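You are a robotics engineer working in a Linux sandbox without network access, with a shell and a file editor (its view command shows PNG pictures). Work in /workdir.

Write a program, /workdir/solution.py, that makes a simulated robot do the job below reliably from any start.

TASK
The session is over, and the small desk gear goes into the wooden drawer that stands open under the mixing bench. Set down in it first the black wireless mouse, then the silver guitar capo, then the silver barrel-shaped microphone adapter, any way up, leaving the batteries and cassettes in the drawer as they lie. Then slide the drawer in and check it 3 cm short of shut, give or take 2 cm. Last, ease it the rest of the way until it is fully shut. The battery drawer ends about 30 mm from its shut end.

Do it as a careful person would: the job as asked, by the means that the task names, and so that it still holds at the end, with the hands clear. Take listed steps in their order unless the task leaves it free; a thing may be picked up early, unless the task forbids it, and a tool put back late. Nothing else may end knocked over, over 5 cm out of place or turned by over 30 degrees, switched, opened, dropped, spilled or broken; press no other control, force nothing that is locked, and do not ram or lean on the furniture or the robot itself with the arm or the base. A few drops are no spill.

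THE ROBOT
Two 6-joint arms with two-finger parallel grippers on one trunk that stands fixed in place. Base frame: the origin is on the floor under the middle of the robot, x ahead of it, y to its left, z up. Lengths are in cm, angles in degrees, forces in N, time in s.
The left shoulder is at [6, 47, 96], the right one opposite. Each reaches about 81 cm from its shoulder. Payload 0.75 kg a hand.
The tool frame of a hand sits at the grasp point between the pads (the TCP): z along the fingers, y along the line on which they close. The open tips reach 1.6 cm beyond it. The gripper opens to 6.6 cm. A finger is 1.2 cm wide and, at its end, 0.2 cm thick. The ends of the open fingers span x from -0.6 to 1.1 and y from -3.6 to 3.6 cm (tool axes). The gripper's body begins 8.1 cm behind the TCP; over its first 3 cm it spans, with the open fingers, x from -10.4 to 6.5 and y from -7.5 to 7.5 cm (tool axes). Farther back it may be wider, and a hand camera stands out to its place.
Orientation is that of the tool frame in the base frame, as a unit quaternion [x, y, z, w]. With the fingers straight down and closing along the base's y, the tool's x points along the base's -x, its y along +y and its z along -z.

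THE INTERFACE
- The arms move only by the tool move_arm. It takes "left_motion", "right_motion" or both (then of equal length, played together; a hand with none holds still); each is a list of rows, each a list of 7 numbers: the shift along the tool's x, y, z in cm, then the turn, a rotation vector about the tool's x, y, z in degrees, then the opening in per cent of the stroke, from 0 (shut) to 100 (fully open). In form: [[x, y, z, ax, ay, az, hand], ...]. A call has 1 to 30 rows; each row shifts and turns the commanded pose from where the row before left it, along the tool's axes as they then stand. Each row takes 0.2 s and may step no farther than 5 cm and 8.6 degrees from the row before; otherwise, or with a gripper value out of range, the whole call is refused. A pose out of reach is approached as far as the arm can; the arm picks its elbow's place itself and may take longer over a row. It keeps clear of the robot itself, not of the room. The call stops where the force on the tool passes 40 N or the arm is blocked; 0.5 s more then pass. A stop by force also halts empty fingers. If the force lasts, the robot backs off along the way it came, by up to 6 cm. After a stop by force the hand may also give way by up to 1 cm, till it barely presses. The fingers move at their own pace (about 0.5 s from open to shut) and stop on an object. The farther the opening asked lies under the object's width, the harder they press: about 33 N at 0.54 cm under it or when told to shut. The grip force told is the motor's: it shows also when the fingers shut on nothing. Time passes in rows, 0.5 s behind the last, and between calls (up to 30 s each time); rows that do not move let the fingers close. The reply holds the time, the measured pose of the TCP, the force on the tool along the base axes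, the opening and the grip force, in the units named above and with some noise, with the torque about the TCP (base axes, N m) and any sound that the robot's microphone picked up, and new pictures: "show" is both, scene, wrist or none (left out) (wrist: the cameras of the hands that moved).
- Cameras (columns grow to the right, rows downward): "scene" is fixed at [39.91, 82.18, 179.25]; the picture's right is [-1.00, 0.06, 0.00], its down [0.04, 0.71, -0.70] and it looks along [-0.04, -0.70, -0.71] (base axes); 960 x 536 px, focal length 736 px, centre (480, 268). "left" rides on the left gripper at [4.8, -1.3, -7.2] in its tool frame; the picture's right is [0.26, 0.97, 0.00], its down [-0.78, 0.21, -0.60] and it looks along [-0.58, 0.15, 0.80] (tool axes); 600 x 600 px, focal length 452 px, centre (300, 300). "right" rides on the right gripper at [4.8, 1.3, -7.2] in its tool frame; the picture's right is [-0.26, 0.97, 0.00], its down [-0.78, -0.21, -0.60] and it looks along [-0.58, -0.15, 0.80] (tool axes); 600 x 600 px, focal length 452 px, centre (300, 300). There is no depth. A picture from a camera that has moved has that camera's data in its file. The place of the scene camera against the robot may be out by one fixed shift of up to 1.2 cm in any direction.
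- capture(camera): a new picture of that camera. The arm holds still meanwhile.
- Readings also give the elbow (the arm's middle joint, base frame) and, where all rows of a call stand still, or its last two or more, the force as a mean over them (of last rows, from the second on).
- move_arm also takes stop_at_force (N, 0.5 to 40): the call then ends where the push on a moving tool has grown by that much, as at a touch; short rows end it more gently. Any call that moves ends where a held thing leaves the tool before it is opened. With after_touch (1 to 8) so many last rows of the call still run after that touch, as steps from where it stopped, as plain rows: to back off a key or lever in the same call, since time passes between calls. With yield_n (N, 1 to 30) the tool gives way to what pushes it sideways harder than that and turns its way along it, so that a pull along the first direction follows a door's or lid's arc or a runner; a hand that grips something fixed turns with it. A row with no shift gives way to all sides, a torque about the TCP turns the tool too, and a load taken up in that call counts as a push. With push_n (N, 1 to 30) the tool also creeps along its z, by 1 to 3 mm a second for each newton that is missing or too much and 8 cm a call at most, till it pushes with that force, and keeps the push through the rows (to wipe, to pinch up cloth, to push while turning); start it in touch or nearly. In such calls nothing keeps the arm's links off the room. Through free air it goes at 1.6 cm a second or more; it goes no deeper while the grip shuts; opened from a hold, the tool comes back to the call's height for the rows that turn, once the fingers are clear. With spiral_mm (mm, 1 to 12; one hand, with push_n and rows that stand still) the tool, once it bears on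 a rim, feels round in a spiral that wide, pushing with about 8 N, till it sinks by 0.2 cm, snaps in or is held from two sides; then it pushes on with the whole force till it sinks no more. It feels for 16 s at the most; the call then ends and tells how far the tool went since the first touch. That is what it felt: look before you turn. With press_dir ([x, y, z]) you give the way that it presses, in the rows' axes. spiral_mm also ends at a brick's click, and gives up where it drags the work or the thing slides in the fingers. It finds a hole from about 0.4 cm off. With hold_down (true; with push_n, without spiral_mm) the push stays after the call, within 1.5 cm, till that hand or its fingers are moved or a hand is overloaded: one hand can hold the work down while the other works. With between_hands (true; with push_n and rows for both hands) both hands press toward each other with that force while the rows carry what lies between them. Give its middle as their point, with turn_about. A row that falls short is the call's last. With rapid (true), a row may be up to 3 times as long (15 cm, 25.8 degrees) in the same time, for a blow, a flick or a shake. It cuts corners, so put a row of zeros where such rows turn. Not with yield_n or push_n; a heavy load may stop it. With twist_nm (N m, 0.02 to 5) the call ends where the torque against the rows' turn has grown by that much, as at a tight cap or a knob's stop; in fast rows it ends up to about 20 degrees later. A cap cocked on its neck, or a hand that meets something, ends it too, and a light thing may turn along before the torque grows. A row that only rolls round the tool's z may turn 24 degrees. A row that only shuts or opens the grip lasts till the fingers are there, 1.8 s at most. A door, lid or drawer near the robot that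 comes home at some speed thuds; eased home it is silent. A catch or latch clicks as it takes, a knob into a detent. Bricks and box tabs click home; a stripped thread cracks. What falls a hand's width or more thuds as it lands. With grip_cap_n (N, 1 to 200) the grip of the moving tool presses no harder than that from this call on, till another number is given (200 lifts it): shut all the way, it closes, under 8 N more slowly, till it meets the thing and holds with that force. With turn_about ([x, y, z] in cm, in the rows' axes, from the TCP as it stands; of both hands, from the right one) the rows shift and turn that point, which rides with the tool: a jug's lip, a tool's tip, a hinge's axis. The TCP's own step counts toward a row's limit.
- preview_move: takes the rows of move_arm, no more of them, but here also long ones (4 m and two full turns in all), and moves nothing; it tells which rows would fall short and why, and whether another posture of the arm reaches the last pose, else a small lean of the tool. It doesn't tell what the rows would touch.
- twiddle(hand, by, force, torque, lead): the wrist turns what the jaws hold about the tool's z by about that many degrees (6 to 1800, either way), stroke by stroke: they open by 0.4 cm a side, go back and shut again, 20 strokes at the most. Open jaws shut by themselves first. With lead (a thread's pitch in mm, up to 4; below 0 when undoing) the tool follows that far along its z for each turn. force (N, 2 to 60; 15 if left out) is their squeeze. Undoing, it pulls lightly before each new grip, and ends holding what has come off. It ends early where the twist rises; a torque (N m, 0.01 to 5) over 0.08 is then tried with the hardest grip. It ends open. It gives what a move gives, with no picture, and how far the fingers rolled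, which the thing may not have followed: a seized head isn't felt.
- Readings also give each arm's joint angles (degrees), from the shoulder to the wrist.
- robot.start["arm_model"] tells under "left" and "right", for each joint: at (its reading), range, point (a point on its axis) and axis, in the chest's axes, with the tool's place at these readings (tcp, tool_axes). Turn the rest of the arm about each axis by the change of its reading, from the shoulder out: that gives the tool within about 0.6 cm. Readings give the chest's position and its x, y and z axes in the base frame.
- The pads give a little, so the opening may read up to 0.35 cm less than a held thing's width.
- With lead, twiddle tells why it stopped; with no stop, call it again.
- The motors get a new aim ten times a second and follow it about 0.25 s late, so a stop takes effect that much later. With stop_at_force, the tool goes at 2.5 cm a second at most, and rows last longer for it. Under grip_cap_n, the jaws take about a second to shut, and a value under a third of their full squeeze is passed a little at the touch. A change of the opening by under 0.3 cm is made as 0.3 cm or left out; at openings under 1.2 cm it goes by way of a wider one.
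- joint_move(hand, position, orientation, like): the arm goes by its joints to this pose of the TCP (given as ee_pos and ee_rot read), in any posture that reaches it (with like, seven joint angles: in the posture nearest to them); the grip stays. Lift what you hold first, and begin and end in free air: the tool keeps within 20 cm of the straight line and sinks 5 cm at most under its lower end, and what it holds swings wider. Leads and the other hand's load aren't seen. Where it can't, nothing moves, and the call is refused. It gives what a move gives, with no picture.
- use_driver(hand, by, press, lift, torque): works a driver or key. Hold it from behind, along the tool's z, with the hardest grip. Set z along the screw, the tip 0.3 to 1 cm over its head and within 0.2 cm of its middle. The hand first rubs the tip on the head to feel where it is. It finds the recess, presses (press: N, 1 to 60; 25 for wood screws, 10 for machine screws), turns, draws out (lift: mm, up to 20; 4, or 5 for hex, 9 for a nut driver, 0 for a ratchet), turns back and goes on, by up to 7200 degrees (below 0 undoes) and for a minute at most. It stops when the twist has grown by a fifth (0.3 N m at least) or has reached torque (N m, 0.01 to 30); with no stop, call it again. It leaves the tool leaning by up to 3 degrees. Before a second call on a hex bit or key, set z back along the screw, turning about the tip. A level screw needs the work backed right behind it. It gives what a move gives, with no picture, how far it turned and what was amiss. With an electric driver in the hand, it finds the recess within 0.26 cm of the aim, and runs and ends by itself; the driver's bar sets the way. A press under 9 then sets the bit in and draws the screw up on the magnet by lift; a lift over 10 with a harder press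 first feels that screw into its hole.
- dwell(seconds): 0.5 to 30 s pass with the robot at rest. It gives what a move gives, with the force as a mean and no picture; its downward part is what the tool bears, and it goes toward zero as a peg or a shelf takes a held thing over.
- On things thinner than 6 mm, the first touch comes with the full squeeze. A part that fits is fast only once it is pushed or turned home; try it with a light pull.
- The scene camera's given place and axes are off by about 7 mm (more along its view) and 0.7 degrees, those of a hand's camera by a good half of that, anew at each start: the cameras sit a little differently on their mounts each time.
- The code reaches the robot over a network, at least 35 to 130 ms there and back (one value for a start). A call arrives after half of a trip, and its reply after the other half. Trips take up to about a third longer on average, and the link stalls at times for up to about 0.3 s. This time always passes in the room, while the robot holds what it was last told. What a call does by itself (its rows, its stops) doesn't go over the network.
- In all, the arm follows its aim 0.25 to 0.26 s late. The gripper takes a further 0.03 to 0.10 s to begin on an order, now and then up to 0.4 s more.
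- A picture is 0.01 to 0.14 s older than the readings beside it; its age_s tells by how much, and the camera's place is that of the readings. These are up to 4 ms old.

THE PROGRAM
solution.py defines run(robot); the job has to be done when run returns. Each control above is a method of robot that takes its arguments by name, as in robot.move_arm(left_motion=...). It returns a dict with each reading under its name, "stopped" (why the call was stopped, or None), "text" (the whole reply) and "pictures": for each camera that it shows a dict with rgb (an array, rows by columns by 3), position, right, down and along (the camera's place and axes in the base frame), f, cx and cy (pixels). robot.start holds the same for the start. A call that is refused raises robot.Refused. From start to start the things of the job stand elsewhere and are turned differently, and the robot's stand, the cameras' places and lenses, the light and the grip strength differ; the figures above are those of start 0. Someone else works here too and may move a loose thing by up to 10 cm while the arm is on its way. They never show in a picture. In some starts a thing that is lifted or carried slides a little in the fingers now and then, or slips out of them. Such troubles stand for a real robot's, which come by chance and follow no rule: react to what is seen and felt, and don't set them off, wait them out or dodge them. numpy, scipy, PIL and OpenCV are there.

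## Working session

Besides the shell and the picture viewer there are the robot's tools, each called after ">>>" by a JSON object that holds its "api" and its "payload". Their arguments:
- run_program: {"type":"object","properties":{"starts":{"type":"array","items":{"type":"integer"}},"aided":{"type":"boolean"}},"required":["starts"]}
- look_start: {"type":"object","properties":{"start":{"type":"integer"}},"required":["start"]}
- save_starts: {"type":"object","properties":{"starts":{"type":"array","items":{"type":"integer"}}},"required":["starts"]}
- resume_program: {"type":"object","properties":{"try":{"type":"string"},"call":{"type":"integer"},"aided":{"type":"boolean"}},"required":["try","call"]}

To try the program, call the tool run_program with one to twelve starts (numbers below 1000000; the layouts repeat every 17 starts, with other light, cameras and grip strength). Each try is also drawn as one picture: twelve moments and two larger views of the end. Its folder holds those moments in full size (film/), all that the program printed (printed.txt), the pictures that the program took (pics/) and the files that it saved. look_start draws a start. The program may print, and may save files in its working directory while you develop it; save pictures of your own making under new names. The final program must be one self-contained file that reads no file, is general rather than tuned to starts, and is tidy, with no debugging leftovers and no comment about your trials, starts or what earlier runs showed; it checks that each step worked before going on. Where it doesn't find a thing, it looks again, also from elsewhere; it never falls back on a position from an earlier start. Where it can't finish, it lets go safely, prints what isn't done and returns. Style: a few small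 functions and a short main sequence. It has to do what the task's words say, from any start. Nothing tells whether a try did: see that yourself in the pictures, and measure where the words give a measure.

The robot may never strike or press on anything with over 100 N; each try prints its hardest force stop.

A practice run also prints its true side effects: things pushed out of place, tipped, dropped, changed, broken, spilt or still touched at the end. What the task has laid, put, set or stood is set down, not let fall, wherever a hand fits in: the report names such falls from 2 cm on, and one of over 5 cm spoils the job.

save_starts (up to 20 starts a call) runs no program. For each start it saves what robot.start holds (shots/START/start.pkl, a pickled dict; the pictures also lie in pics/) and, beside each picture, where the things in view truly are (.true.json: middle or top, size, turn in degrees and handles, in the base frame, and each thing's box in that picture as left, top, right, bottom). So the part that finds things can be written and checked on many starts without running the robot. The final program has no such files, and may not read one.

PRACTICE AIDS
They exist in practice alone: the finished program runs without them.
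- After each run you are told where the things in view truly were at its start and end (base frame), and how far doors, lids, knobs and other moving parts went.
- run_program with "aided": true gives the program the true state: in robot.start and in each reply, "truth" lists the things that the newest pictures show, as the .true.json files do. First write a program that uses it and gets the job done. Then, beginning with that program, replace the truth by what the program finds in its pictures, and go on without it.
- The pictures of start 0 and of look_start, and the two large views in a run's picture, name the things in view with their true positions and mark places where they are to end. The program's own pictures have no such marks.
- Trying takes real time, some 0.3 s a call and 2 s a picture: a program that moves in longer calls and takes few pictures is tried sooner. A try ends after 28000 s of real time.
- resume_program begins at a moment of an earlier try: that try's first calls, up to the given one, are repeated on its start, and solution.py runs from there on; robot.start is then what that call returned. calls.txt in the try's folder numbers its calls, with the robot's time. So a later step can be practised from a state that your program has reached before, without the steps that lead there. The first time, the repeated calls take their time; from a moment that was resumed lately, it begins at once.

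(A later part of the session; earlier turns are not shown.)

>>> {"api": "run_program", "payload": {"starts": [172,173,174,175,176]}}

```text
start 172: the program ran to its end; ended at 558 s after 259 calls; force stops 0; side effects: none; picture: runs/031_start172/film.png
truly, at the start (base frame, cm): wireless mouse middle [59.4, 16.9, 85.5], turned -87.0 degrees; battery drawer tray top [49.8, 12.0, 71.6], turned -90.0 degrees; guitar capo middle [68.5, 16.7, 84.6], turned -97.0 degrees; microphone barrel adapter middle [60.1, -7.8, 84.9], turned 156.0 degrees; battery drawer middle [44.0, 12.0, 73.6], slid to 22.0 (shut 0.0, open 30.0); rechargeable cell middle [34.5, 13.8, 72.3], turned -81.0 degrees; rechargeable cell middle [34.7, 21.3, 72.3], turned -90.0 degrees; rechargeable cell middle [37.9, 14.3, 72.3], turned -81.0 degrees; rechargeable cell middle [37.9, 21.2, 72.3], turned -81.0 degrees; rechargeable cell middle [41.0, 14.0, 72.3], turned -93.0 degrees; rechargeable cell middle [34.8, 27.8, 72.3], turned -94.0 degrees; rechargeable cell middle [41.5, 21.3, 72.3], turned -94.0 degrees; rechargeable cell middle [38.2, 28.2, 72.3], turned -101.0 degrees; rechargeable cell middle [44.2, 14.3, 72.3], turned -83.0 degrees; rechargeable cell middle [44.4, 21.2, 72.3], turned -99.0 degrees; rechargeable cell middle [41.4, 28.0, 72.3], turned -85.0 degrees
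truly, at the end (base frame, cm): battery drawer middle [66.0, 12.0, 73.6], slid to -0.0 (shut 0.0, open 30.0); arranger keyboard octave two g key middle [38.1, -50.3, 74.3], turned to -0.0 degrees (shut 0.0, open 3.0); arranger keyboard octave two a key middle [38.1, -52.5, 74.3], turned to -0.0 degrees (shut 0.0, open 3.0); arranger keyboard octave two f key middle [38.7, -47.9, 74.3], turned to -0.0 degrees (shut 0.0, open 3.0); arranger keyboard octave two g sharp key middle [41.7, -51.4, 75.2], turned to -0.0 degrees (shut 0.0, open 3.0); arranger keyboard octave two f sharp key middle [41.7, -49.2, 75.2], turned to -0.0 degrees (shut 0.0, open 3.0); arranger keyboard octave two e key middle [38.7, -46.0, 74.3], turned to -0.0 degrees (shut 0.0, open 3.0); arranger keyboard octave two a sharp key middle [41.7, -53.7, 75.2], turned to -0.0 degrees (shut 0.0, open 3.0); arranger keyboard octave two b key middle [38.7, -54.9, 74.3], turned to -0.0 degrees (shut 0.0, open 3.0); mini keyboard octave three f key middle [43.6, -65.7, 79.3], turned to -0.0 degrees (shut 0.0, open 3.0); arranger keyboard octave two d key middle [38.1, -43.6, 74.3], turned to -0.0 degrees (shut 0.0, open 3.0); arranger keyboard octave two d sharp key middle [41.7, -44.7, 75.2], turned to -0.0 degrees (shut 0.0, open 3.0); arranger keyboard octave three c key middle [38.7, -56.9, 74.3], turned to -0.0 degrees (shut 0.0, open 3.0); arranger keyboard octave three d key middle [38.1, -59.2, 74.3], turned to -0.0 degrees (shut 0.0, open 3.0); arranger keyboard octave three c sharp key middle [41.7, -58.1, 75.2], turned to -0.0 degrees (shut 0.0, open 3.0); arranger keyboard octave two c sharp key middle [41.7, -42.5, 75.2], turned to -0.0 degrees (shut 0.0, open 3.0)
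truly, parts that move: battery drawer slides from 0 (shut) to 300 (open) mm: 220 at the start, -0 to 220 on the way, -0 at the end; arranger keyboard octave two d sharp key turns from 0 (shut) to 3 (open) degrees: -0 at the start, -0 to -0 on the way, -0 at the end; arranger keyboard octave two c sharp key turns from 0 (shut) to 3 (open) degrees: -0 at the start, -0 to -0 on the way, -0 at the end; arranger keyboard octave two d key turns from 0 (shut) to 3 (open) degrees: -0 at the start, -0 to -0 on the way, -0 at the end; arranger keyboard octave two e key turns from 0 (shut) to 3 (open) degrees: -0 at the start, -0 to -0 on the way, -0 at the end; arranger keyboard octave two f sharp key turns from 0 (shut) to 3 (open) degrees: -0 at the start, -0 to -0 on the way, -0 at the end; arranger keyboard octave two c key turns from 0 (shut) to 3 (open) degrees: -0 at the start, -0 to -0 on the way, -0 at the end; arranger keyboard octave two f key turns from 0 (shut) to 3 (open) degrees: -0 at the start, -0 to -0 on the way, -0 at the end
mouse: it no longer seems to lie there; looking again
mouse: set down in the drawer
capo: set down in the drawer
adapter: set down in the drawer
drawer: halted 3.5 cm short of shut
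drawer: shut

start 173: the program ran to its end; ended at 545 s after 255 calls; force stops 1, the hardest at 40 N; side effects: none; picture: runs/031_start173/film.png
truly, at the start (base frame, cm): wireless mouse middle [60.1, 26.8, 85.5], turned 100.0 degrees; battery drawer tray top [49.8, 2.0, 71.6], turned -90.0 degrees; guitar capo middle [66.3, -7.6, 84.6], turned -168.0 degrees; microphone barrel adapter middle [52.9, -0.4, 84.9], turned -160.0 degrees; battery drawer middle [44.0, 2.0, 73.6], slid to 22.0 (shut 0.0, open 30.0); rechargeable cell middle [34.5, 3.8, 72.3], turned -81.0 degrees; rechargeable cell middle [37.9, 4.3, 72.3], turned -81.0 degrees; rechargeable cell middle [41.0, 4.0, 72.3], turned -93.0 degrees; rechargeable cell middle [34.7, 11.3, 72.3], turned -90.0 degrees; rechargeable cell middle [44.2, 4.3, 72.3], turned -83.0 degrees; rechargeable cell middle [37.9, 11.2, 72.3], turned -81.0 degrees; rechargeable cell middle [47.2, 3.8, 72.3], turned -85.0 degrees; rechargeable cell middle [41.5, 11.3, 72.3], turned -94.0 degrees; rechargeable cell middle [44.4, 11.2, 72.3], turned -99.0 degrees; rechargeable cell middle [34.8, 17.7, 72.3], turned -94.0 degrees; rechargeable cell middle [47.9, 10.7, 72.3], turned -97.0 degrees
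truly, at the end (base frame, cm): battery drawer middle [66.0, 2.0, 73.6], slid to -0.0 (shut 0.0, open 30.0); arranger keyboard octave two d key middle [38.1, -53.6, 74.3], turned to -0.0 degrees (shut 0.0, open 3.0); arranger keyboard octave two c key middle [38.7, -51.2, 74.3], turned to -0.0 degrees (shut 0.0, open 3.0); arranger keyboard octave two c sharp key middle [41.7, -52.5, 75.2], turned to -0.0 degrees (shut 0.0, open 3.0); arranger keyboard octave two e key middle [38.7, -56.0, 74.3], turned to -0.0 degrees (shut 0.0, open 3.0); arranger keyboard octave two d sharp key middle [41.7, -54.7, 75.2], turned to -0.0 degrees (shut 0.0, open 3.0); arranger keyboard pitch bend lever middle [39.0, -45.0, 74.1], turned to -0.0 degrees (shut 0.0, open 42.0); arranger keyboard octave two f key middle [38.7, -57.9, 74.3], turned to -0.0 degrees (shut 0.0, open 3.0); arranger keyboard octave two g key middle [38.1, -60.3, 74.3], turned to -0.0 degrees (shut 0.0, open 3.0); arranger keyboard octave two f sharp key middle [41.7, -59.2, 75.2], turned to -0.0 degrees (shut 0.0, open 3.0); arranger keyboard octave two g sharp key middle [41.7, -61.4, 75.2], turned to -0.0 degrees (shut 0.0, open 3.0); arranger keyboard octave two a key middle [38.1, -62.6, 74.3], turned to -0.0 degrees (shut 0.0, open 3.0); arranger keyboard octave two a sharp key middle [41.7, -63.7, 75.2], turned to -0.0 degrees (shut 0.0, open 3.0); arranger keyboard octave two b key middle [38.7, -64.9, 74.3], turned to -0.0 degrees (shut 0.0, open 3.0); arranger keyboard octave three c key middle [38.7, -66.9, 74.3], turned to -0.0 degrees (shut 0.0, open 3.0); arranger keyboard playback button middle [53.0, -52.3, 76.9], slid to -0.0 (shut 0.0, open 0.3)
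truly, parts that move: battery drawer slides from 0 (shut) to 300 (open) mm: 220 at the start, -0 to 220 on the way, -0 at the end; arranger keyboard pitch bend lever turns from 0 (shut) to 42 (open) degrees: -0 at the start, -0 to -0 on the way, -0 at the end; arranger keyboard octave two c key turns from 0 (shut) to 3 (open) degrees: -0 at the start, -0 to -0 on the way, -0 at the end; arranger keyboard octave two d key turns from 0 (shut) to 3 (open) degrees: -0 at the start, -0 to -0 on the way, -0 at the end; arranger keyboard octave two e key turns from 0 (shut) to 3 (open) degrees: -0 at the start, -0 to -0 on the way, -0 at the end; keyboard volume knob turns from 0 (shut) to 270 (open) degrees: 135 at the start, 135 to 135 on the way, 135 at the end; arranger keyboard record button slides from 0 (shut) to 3 (open) mm: -0 at the start, -0 to -0 on the way, -0 at the end; arranger keyboard octave two f key turns from 0 (shut) to 3 (open) degrees: -0 at the start, -0 to -0 on the way, -0 at the end
mouse: set down in the drawer
capo: set down in the drawer
adapter: set down in the drawer
drawer: halted 3.4 cm short of shut
drawer: shut

start 174: the program ran to its end; ended at 600 s after 276 calls; force stops 3, the hardest at 40 N; side effects: none; picture: runs/031_start174/film.png
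truly, at the start (base frame, cm): wireless mouse middle [62.3, 7.5, 85.5], turned 76.0 degrees; battery drawer tray top [49.8, -18.0, 71.6], turned -90.0 degrees; guitar capo middle [63.7, -18.0, 84.6], turned 125.0 degrees; microphone barrel adapter middle [59.3, -35.9, 84.9], turned -52.0 degrees; battery drawer middle [44.0, -18.0, 73.6], slid to 22.0 (shut 0.0, open 30.0); adapter drawer middle [66.1, 72.0, 73.6], slid to 0.0 (shut 0.0, open 30.0); cassette middle [55.9, -30.1, 72.1], turned -88.0 degrees; rechargeable cell middle [78.5, 72.5, 84.7], turned -98.0 degrees; arranger keyboard pitch bend lever middle [39.0, -65.0, 74.1], turned to -0.0 degrees (shut 0.0, open 42.0)
truly, at the end (base frame, cm): wireless mouse middle [66.6, -30.8, 73.1], turned 33.0 degrees; battery drawer middle [66.0, -18.0, 73.6], slid to -0.0 (shut 0.0, open 30.0); arranger keyboard pitch bend lever middle [39.0, -65.0, 74.1], turned to -0.0 degrees (shut 0.0, open 42.0); keyboard volume knob middle [53.0, -61.0, 77.4], turned to 135.0 degrees (shut 0.0, open 270.0); arranger keyboard octave two c key middle [38.7, -71.2, 74.3], turned to -0.0 degrees (shut 0.0, open 3.0); arranger keyboard octave two c sharp key middle [41.7, -72.5, 75.2], turned to -0.0 degrees (shut 0.0, open 3.0); arranger keyboard octave two d key middle [38.1, -73.6, 74.3], turned to -0.0 degrees (shut 0.0, open 3.0); arranger keyboard record button middle [53.0, -67.5, 76.9], slid to -0.0 (shut 0.0, open 0.3); arranger keyboard octave two d sharp key middle [41.7, -74.7, 75.2], turned to -0.0 degrees (shut 0.0, open 3.0); arranger keyboard octave two e key middle [38.7, -76.0, 74.3], turned to -0.0 degrees (shut 0.0, open 3.0); arranger keyboard octave two f key middle [38.7, -77.9, 74.3], turned to -0.0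 degrees (shut 0.0, open 3.0); arranger keyboard playback button middle [53.0, -72.3, 76.9], slid to -0.0 (shut 0.0, open 0.3); arranger keyboard power button middle [60.0, -61.0, 76.9], slid to -0.0 (shut 0.0, open 0.3); arranger keyboard octave two f sharp key middle [41.7, -79.2, 75.2], turned to -0.0 degrees (shut 0.0, open 3.0)
truly, parts that move: battery drawer slides from 0 (shut) to 300 (open) mm: 220 at the start, -0 to 220 on the way, -0 at the end; adapter drawer slides from 0 (shut) to 300 (open) mm: 0 at the start, 0 to 0 on the way, 0 at the end; arranger keyboard pitch bend lever turns from 0 (shut) to 42 (open) degrees: -0 at the start, -0 to -0 on the way, -0 at the end; arranger keyboard octave two c key turns from 0 (shut) to 3 (open) degrees: -0 at the start, -0 to -0 on the way, -0 at the end; arranger keyboard octave two c sharp key turns from 0 (shut) to 3 (open) degrees: -0 at the start, -0 to -0 on the way, -0 at the end; arranger keyboard octave two d key turns from 0 (shut) to 3 (open) degrees: -0 at the start, -0 to -0 on the way, -0 at the end; arranger keyboard record button slides from 0 (shut) to 3 (open) mm: -0 at the start, -0 to -0 on the way, -0 at the end; arranger keyboard octave two d sharp key turns from 0 (shut) to 3 (open) degrees: -0 at the start, -0 to -0 on the way, -0 at the end
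mouse: set down in the drawer
capo: set down in the drawer
adapter: set down in the drawer
drawer: halted 3.3 cm short of shut
drawer: shut

start 175: the program ran to its end; ended at 542 s after 249 calls; force stops 0; side effects: none; picture: runs/031_start175/film.png
truly, at the start (base frame, cm): wireless mouse middle [64.5, 27.3, 85.5], turned 81.0 degrees; battery drawer tray top [49.8, 2.0, 71.6], turned -90.0 degrees; guitar capo middle [59.7, -4.9, 84.6], turned -137.0 degrees; microphone barrel adapter middle [67.7, -14.8, 84.9], turned -112.0 degrees; battery drawer middle [44.0, 2.0, 73.6], slid to 22.0 (shut 0.0, open 30.0); rechargeable cell middle [34.5, 3.8, 72.3], turned -81.0 degrees; rechargeable cell middle [37.9, 4.3, 72.3], turned -81.0 degrees; rechargeable cell middle [41.0, 4.0, 72.3], turned -93.0 degrees; rechargeable cell middle [44.2, 4.3, 72.3], turned -83.0 degrees; rechargeable cell middle [47.2, 3.8, 72.3], turned -85.0 degrees; cassette middle [55.9, -10.0, 72.1], turned -88.0 degrees; rechargeable cell middle [34.7, 11.3, 72.3], turned -90.0 degrees; rechargeable cell middle [37.9, 11.2, 72.3], turned -81.0 degrees; rechargeable cell middle [41.5, 11.3, 72.3], turned -94.0 degrees; rechargeable cell middle [44.4, 11.2, 72.3], turned -99.0 degrees; cassette middle [55.7, 2.4, 72.1], turned -90.0 degrees
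truly, at the end (base frame, cm): battery drawer middle [66.0, 2.0, 73.6], slid to -0.0 (shut 0.0, open 30.0); arranger keyboard octave two d key middle [38.1, -53.6, 74.3], turned to -0.0 degrees (shut 0.0, open 3.0); arranger keyboard octave two c key middle [38.7, -51.2, 74.3], turned to -0.0 degrees (shut 0.0, open 3.0); arranger keyboard octave two c sharp key middle [41.7, -52.5, 75.2], turned to -0.0 degrees (shut 0.0, open 3.0); arranger keyboard octave two e key middle [38.7, -56.0, 74.3], turned to -0.0 degrees (shut 0.0, open 3.0); arranger keyboard octave two d sharp key middle [41.7, -54.7, 75.2], turned to -0.0 degrees (shut 0.0, open 3.0); arranger keyboard pitch bend lever middle [39.0, -45.0, 74.1], turned to -0.0 degrees (shut 0.0, open 42.0); arranger keyboard octave two f key middle [38.7, -57.9, 74.3], turned to -0.0 degrees (shut 0.0, open 3.0); arranger keyboard octave two g key middle [38.1, -60.3, 74.3], turned to -0.0 degrees (shut 0.0, open 3.0); arranger keyboard octave two f sharp key middle [41.7, -59.2, 75.2], turned to -0.0 degrees (shut 0.0, open 3.0); arranger keyboard octave two g sharp key middle [41.7, -61.4, 75.2], turned to -0.0 degrees (shut 0.0, open 3.0); arranger keyboard octave two a key middle [38.1, -62.5, 74.3], turned to -0.0 degrees (shut 0.0, open 3.0); arranger keyboard octave two a sharp key middle [41.7, -63.7, 75.2], turned to -0.0 degrees (shut 0.0, open 3.0); arranger keyboard octave two b key middle [38.7, -64.9, 74.3], turned to -0.0 degrees (shut 0.0, open 3.0); arranger keyboard octave three c key middle [38.7, -66.9, 74.3], turned to -0.0 degrees (shut 0.0, open 3.0); arranger keyboard playback button middle [53.0, -52.3, 76.9], slid to -0.0 (shut 0.0, open 0.3)
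truly, parts that move: battery drawer slides from 0 (shut) to 300 (open) mm: 220 at the start, -0 to 220 on the way, -0 at the end; arranger keyboard octave two c key turns from 0 (shut) to 3 (open) degrees: -0 at the start, -0 to -0 on the way, -0 at the end; arranger keyboard octave two c sharp key turns from 0 (shut) to 3 (open) degrees: -0 at the start, -0 to -0 on the way, -0 at the end; arranger keyboard octave two d key turns from 0 (shut) to 3 (open) degrees: -0 at the start, -0 to -0 on the way, -0 at the end; arranger keyboard pitch bend lever turns from 0 (shut) to 42 (open) degrees: -0 at the start, -0 to -0 on the way, -0 at the end; arranger keyboard octave two d sharp key turns from 0 (shut) to 3 (open) degrees: -0 at the start, -0 to -0 on the way, -0 at the end; arranger keyboard octave two e key turns from 0 (shut) to 3 (open) degrees: -0 at the start, -0 to -0 on the way, -0 at the end; arranger keyboard octave two f key turns from 0 (shut) to 3 (open) degrees: -0 at the start, -0 to -0 on the way, -0 at the end
mouse: set down in the drawer
capo: set down in the drawer
adapter: set down in the drawer
drawer: halted 2.9 cm short of shut
drawer: shut

start 176: the program ran to its end; ended at 608 s after 279 calls; force stops 1, the hardest at 40 N; side effects: none; picture: runs/031_start176/film.png
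truly, at the start (base frame, cm): wireless mouse middle [69.0, 18.1, 85.5], turned -108.0 degrees; battery drawer tray top [54.8, 2.0, 71.6], turned -90.0 degrees; guitar capo middle [64.9, -10.5, 84.6], turned -145.0 degrees; microphone barrel adapter middle [61.4, -20.2, 84.9], turned 13.0 degrees; battery drawer middle [49.0, 2.0, 73.6], slid to 22.0 (shut 0.0, open 30.0); rechargeable cell middle [39.5, 3.8, 72.3], turned -81.0 degrees; rechargeable cell middle [42.9, 4.3, 72.3], turned -81.0 degrees; rechargeable cell middle [46.0, 4.0, 72.3], turned -93.0 degrees
truly, at the end (base frame, cm): battery drawer middle [71.0, 2.0, 73.6], slid to -0.0 (shut 0.0, open 30.0); arranger keyboard octave two d key middle [43.1, -53.6, 74.3], turned to -0.0 degrees (shut 0.0, open 3.0); arranger keyboard octave two c key middle [43.7, -51.2, 74.3], turned to -0.0 degrees (shut 0.0, open 3.0); arranger keyboard octave two e key middle [43.7, -56.0, 74.3], turned to -0.0 degrees (shut 0.0, open 3.0); arranger keyboard octave two c sharp key middle [46.7, -52.5, 75.2], turned to -0.0 degrees (shut 0.0, open 3.0); arranger keyboard pitch bend lever middle [44.0, -45.0, 74.1], turned to -0.0 degrees (shut 0.0, open 42.0); arranger keyboard octave two d sharp key middle [46.7, -54.7, 75.2], turned to -0.0 degrees (shut 0.0, open 3.0); arranger keyboard octave two f key middle [43.7, -57.9, 74.3], turned to -0.0 degrees (shut 0.0, open 3.0); arranger keyboard octave two g key middle [43.1, -60.3, 74.3], turned to -0.0 degrees (shut 0.0, open 3.0); arranger keyboard octave two f sharp key middle [46.7, -59.2, 75.2], turned to -0.0 degrees (shut 0.0, open 3.0); arranger keyboard octave two a key middle [43.1, -62.5, 74.3], turned to -0.0 degrees (shut 0.0, open 3.0); arranger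 keyboard octave two g sharp key middle [46.7, -61.4, 75.2], turned to -0.0 degrees (shut 0.0, open 3.0); arranger keyboard octave two b key middle [43.7, -64.9, 74.3], turned to -0.0 degrees (shut 0.0, open 3.0); arranger keyboard octave two a sharp key middle [46.7, -63.7, 75.2], turned to -0.0 degrees (shut 0.0, open 3.0); arranger keyboard octave three c key middle [43.7, -66.9, 74.3], turned to -0.0 degrees (shut 0.0, open 3.0); arranger keyboard octave three d key middle [43.1, -69.2, 74.3], turned to -0.0 degrees (shut 0.0, open 3.0)
truly, parts that move: battery drawer slides from 0 (shut) to 300 (open) mm: 220 at the start, -0 to 220 on the way, -0 at the end; arranger keyboard pitch bend lever turns from 0 (shut) to 42 (open) degrees: -0 at the start, -0 to -0 on the way, -0 at the end; arranger keyboard octave two c key turns from 0 (shut) to 3 (open) degrees: -0 at the start, -0 to -0 on the way, -0 at the end; keyboard volume knob turns from 0 (shut) to 270 (open) degrees: 135 at the start, 135 to 135 on the way, 135 at the end; arranger keyboard split button slides from 0 (shut) to 3 (open) mm: -0 at the start, -0 to -0 on the way, -0 at the end; arranger keyboard octave two d key turns from 0 (shut) to 3 (open) degrees: -0 at the start, -0 to -0 on the way, -0 at the end; arranger keyboard octave two e key turns from 0 (shut) to 3 (open) degrees: -0 at the start, -0 to -0 on the way, -0 at the end; arranger keyboard octave two c sharp key turns from 0 (shut) to 3 (open) degrees: -0 at the start, -0 to -0 on the way, -0 at the end
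mouse: set down in the drawer
capo: it no longer seems to lie there; looking again
capo: it slipped out of the fingers; looking again
capo: set down in the drawer
adapter: set down in the drawer
drawer: halted 3.1 cm short of shut
drawer: shut
```

```bash
cd /workdir && ls runs/029_start164/pics | tail -20; ls runs/029_start164/film; cmp solution.py dev/final_029.py && echo same
```

```text
275_right.json
275_right.png
278_right.json
278_right.png
280_right.json
280_right.png
283_right.json
283_right.png
330_right.json
330_right.png
332_right.json
332_right.png
348_left.json
348_left.png
350_left.json
350_left.png
383_left.json
383_left.png
385_left.json
385_left.png
00_0s.png
01_28s.png
02_59s.png
03_89s.png
04_145s.png
05_182s.png
06_239s.png
07_296s.png
08_374s.png
09_473s.png
10_586s.png
11_692s.png
same
```

View /workdir/runs/029_start164/film.png

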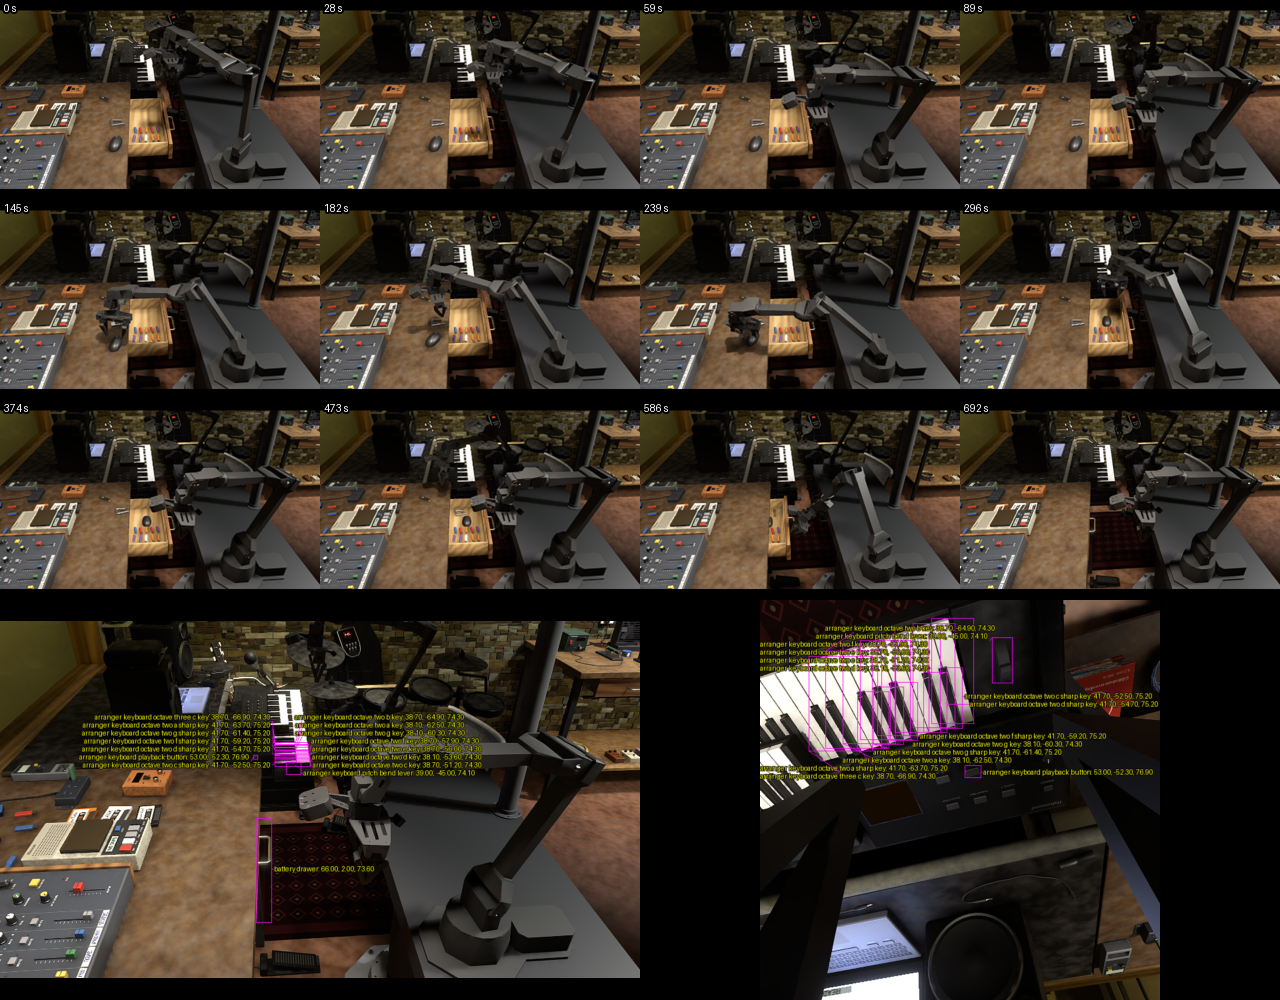

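```bash
cd /workdir && export OMP_NUM_THREADS=1 && cmp solution.py dev/final_029.py && echo same && python - <<'E'
import glob, cv2, numpy as np
runs=sorted(glob.glob('runs/029_*')+glob.glob('runs/030_*')+glob.glob('runs/031_*'))
def tile(f,t,s):
    im=cv2.imread(f); im=(255*(im/255)**0.65).astype(np.uint8); im=cv2.resize(im,(s,s),interpolation=cv2.INTER_AREA)
    cv2.putText(im,t,(5,22),0,0.7,(0,255,255),2); return im
def sheet(idx,name,s,cols):
    T=[tile(sorted(glob.glob(r+'/pics/*.png'))[i],r[-3:],s) for r in runs for i in idx]
    T+=[0*T[0]]*(-len(T)%cols)
    cv2.imwrite(name,np.vstack([np.hstack(T[i:i+cols]) for i in range(0,len(T),cols)]))
sheet((-6,-5),'dev/m1.png',300,6); sheet((-3,-1),'dev/m2.png',300,6)
E
```

```text
same
```

View /workdir/dev/m1.png

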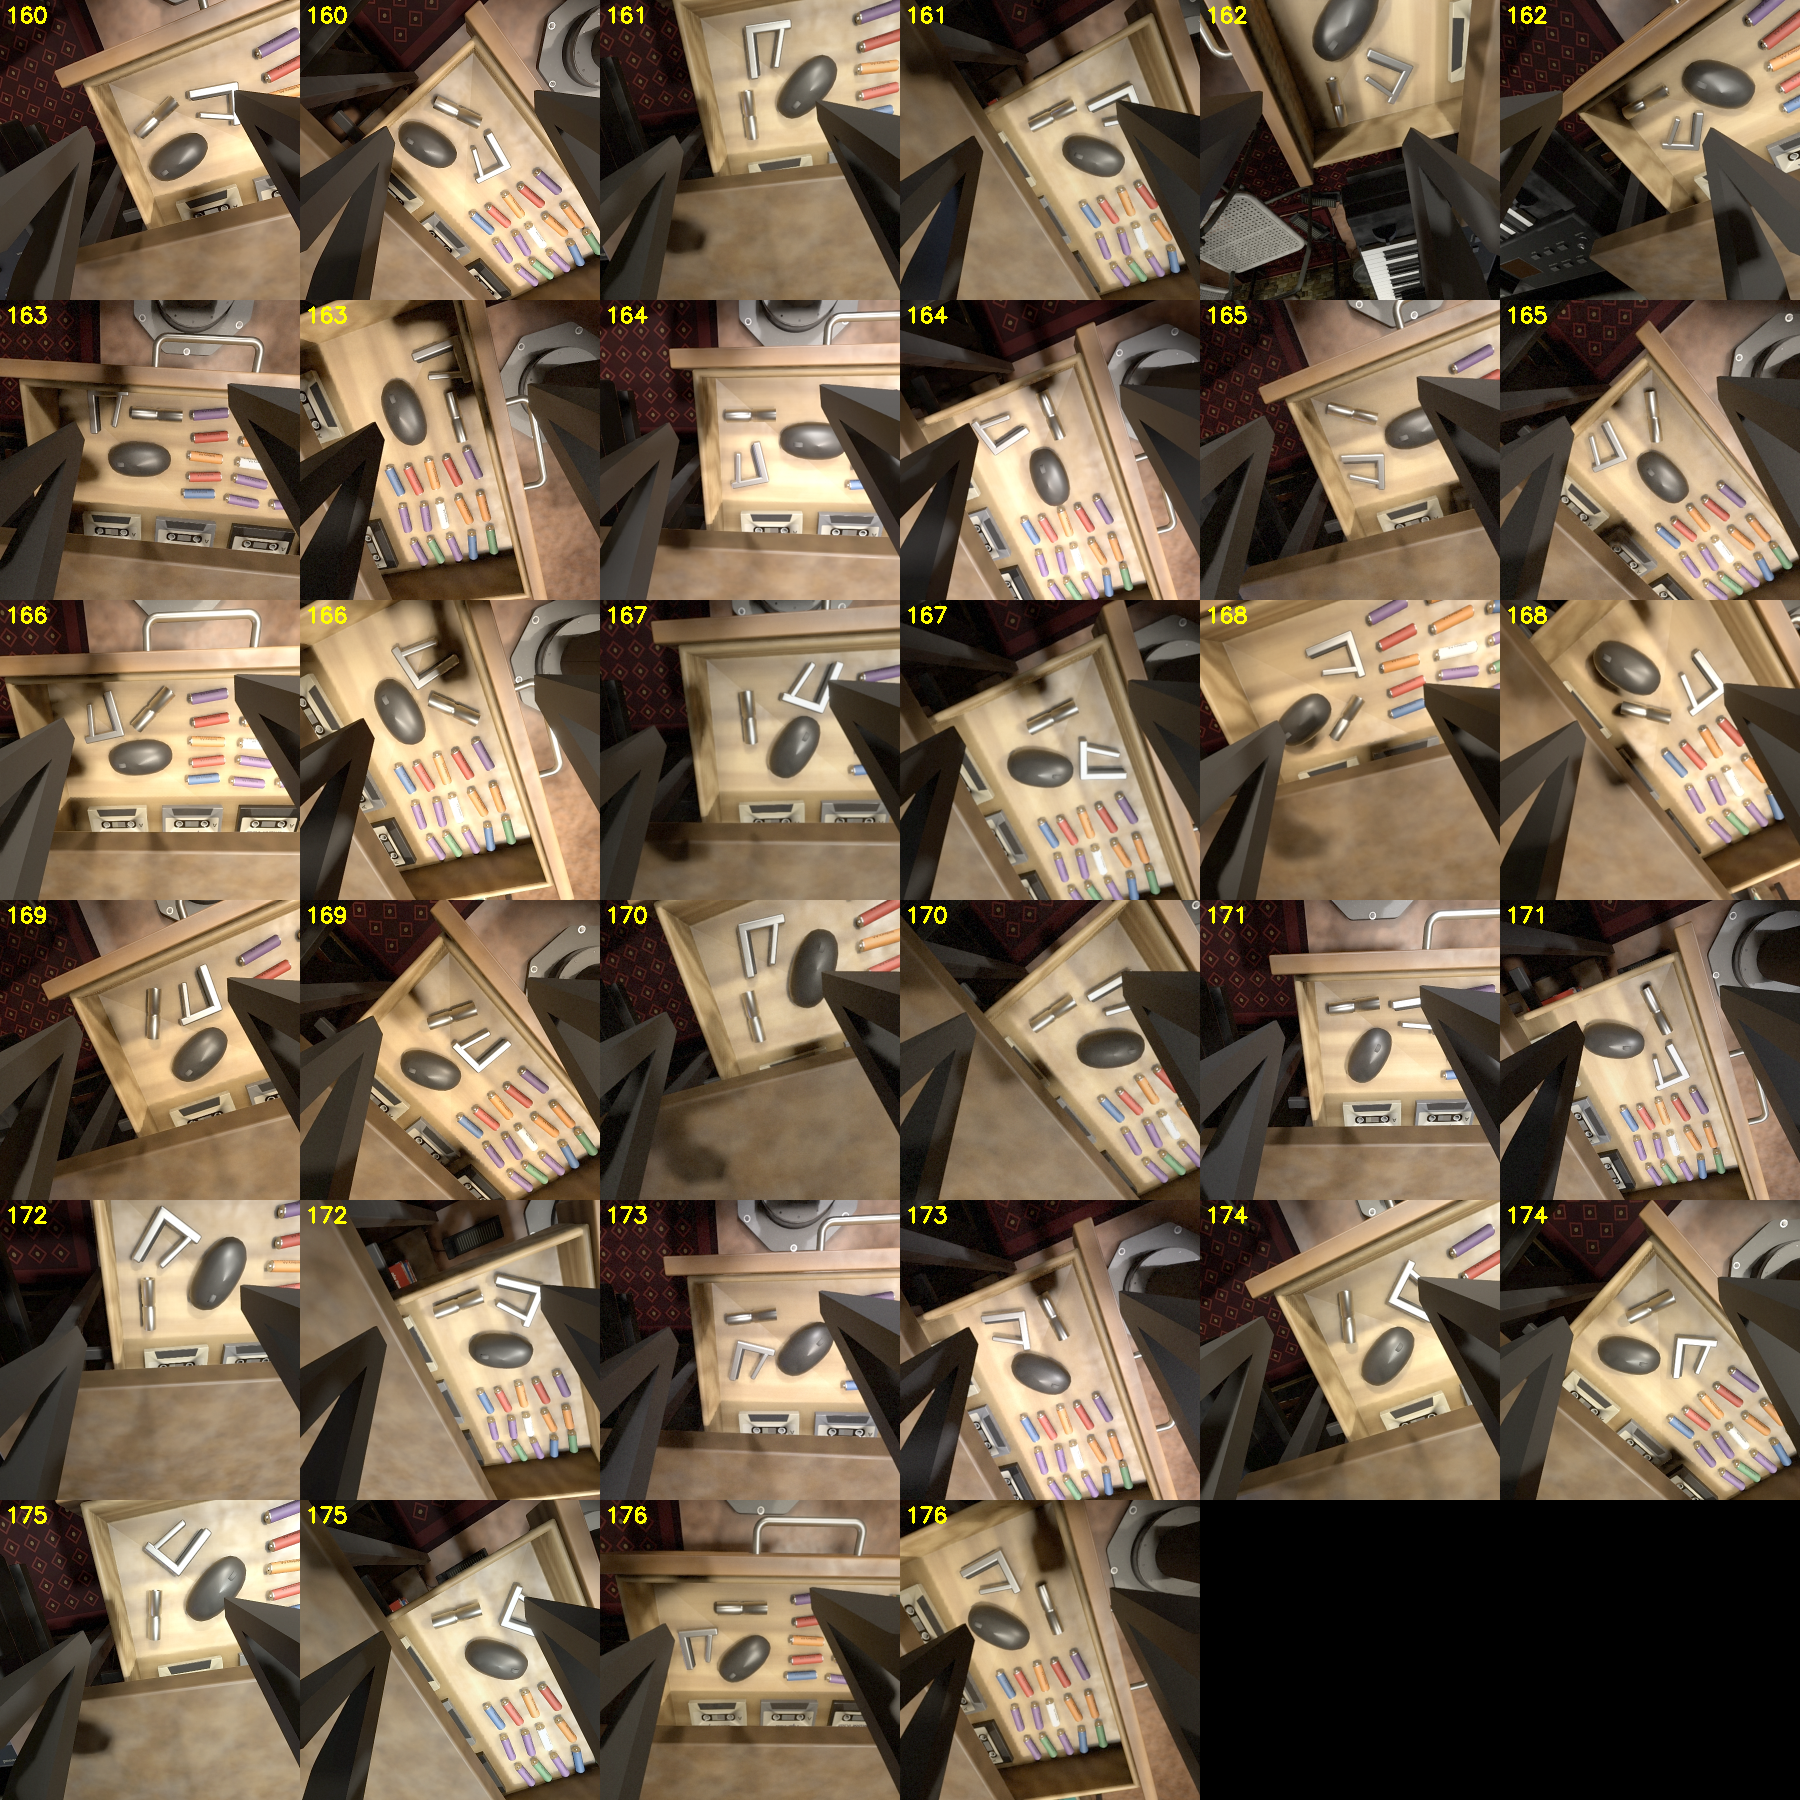

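View /workdir/dev/m2.png

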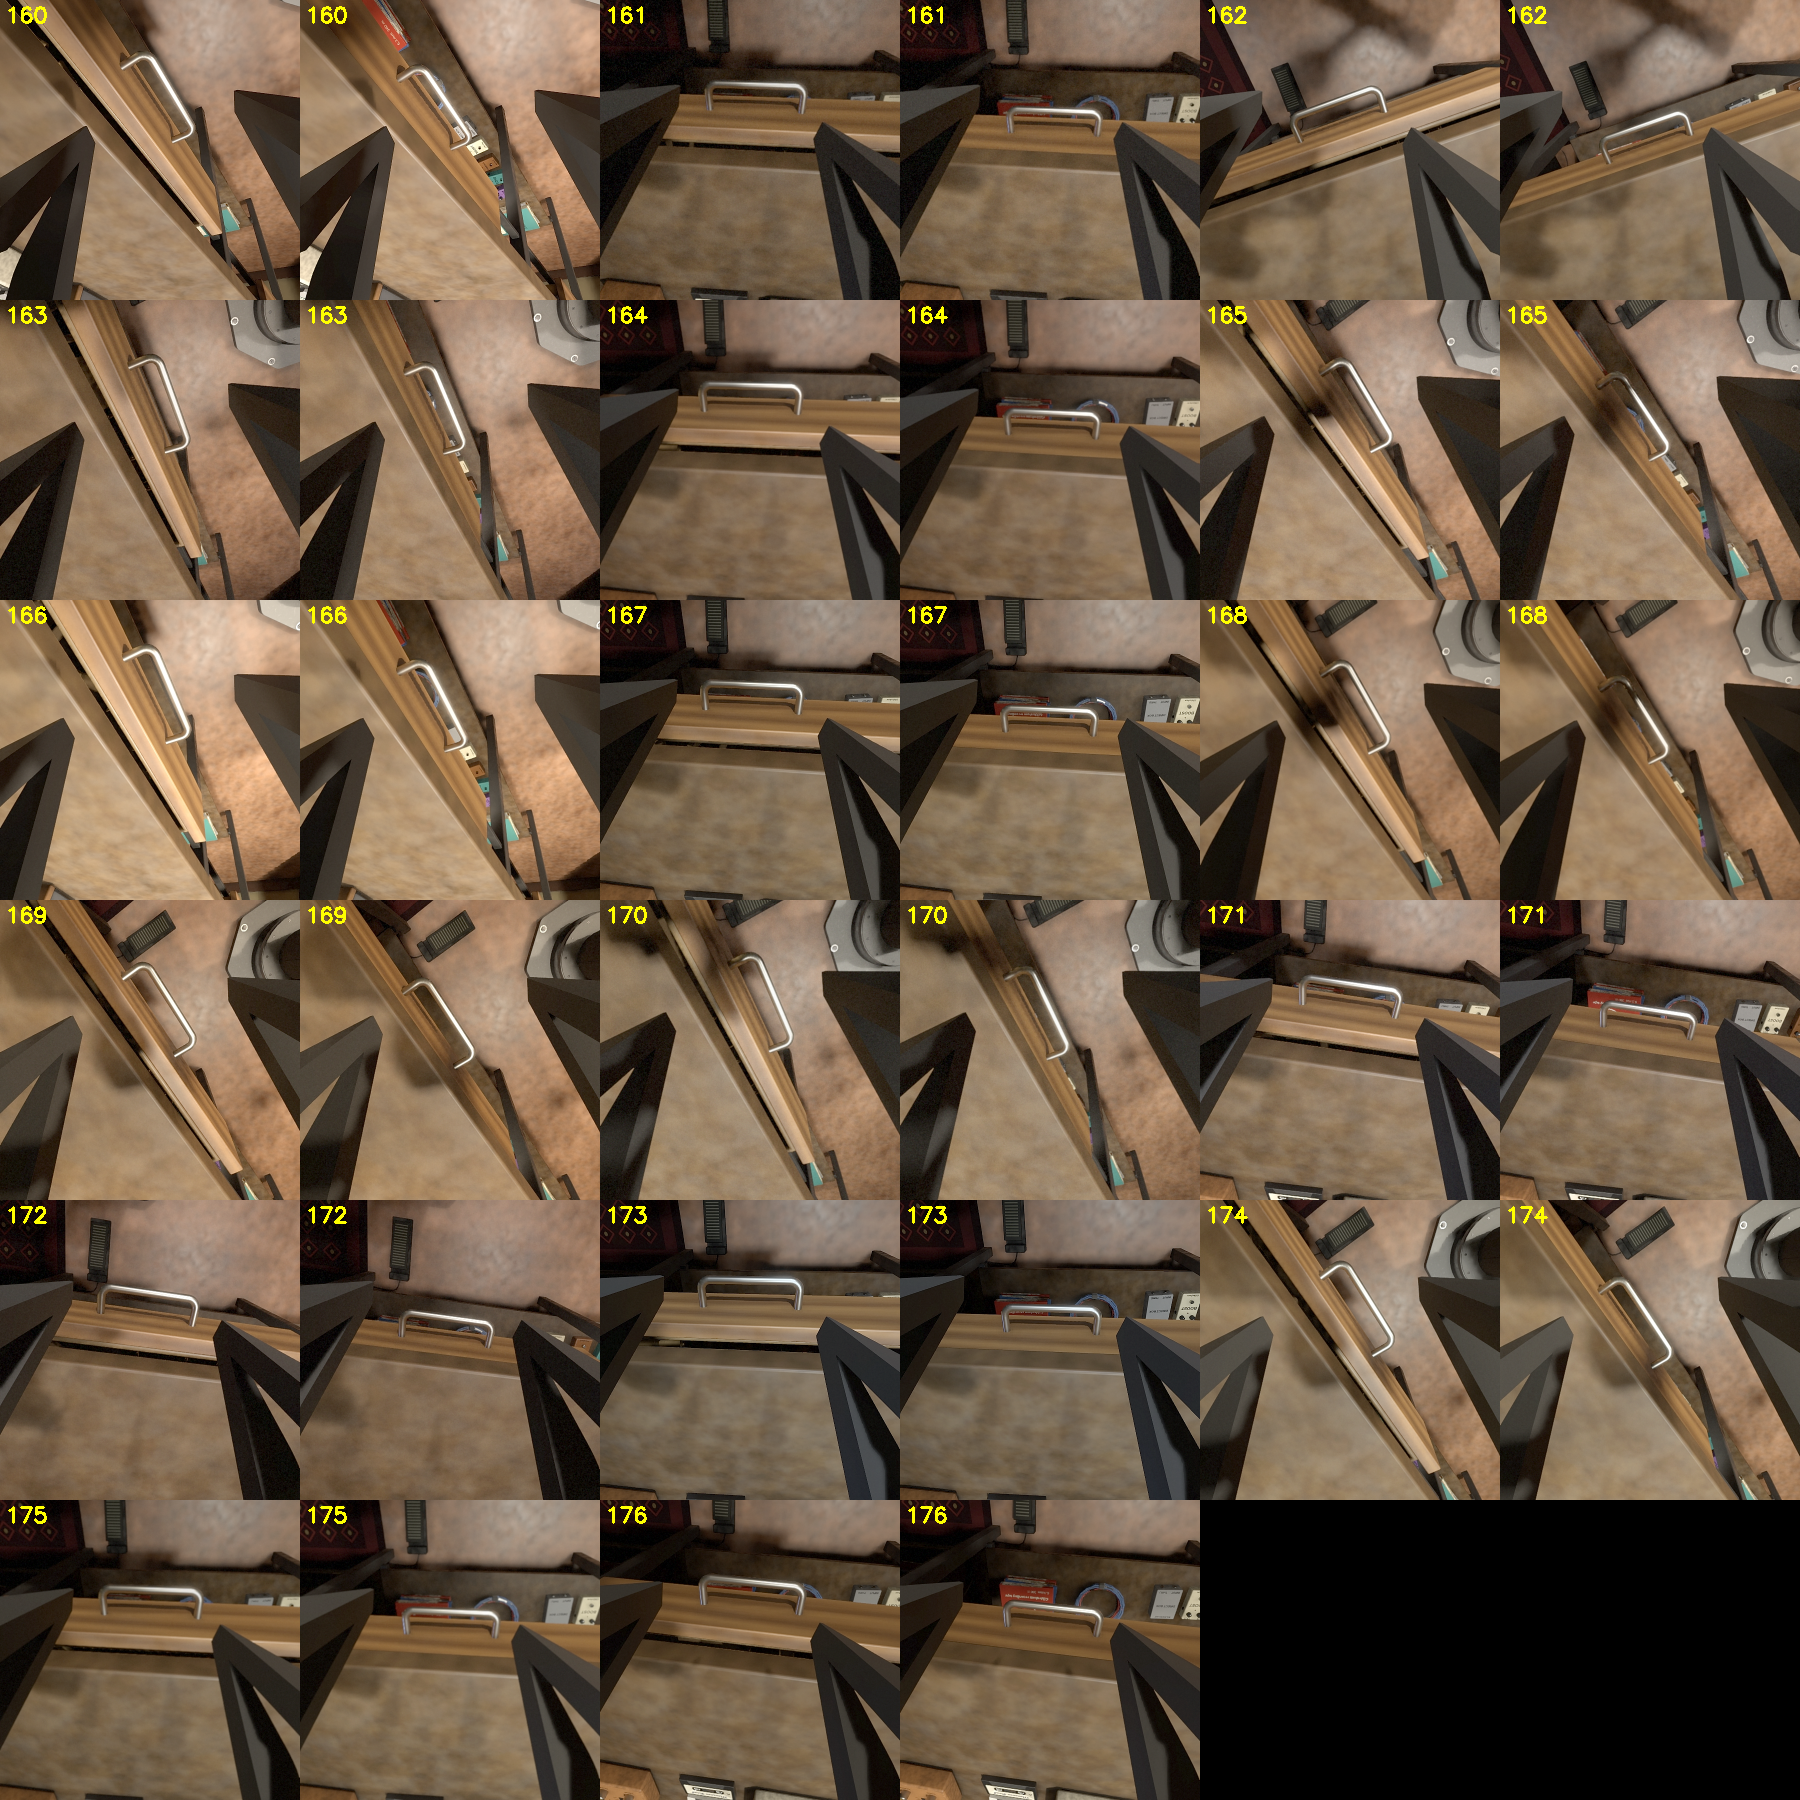

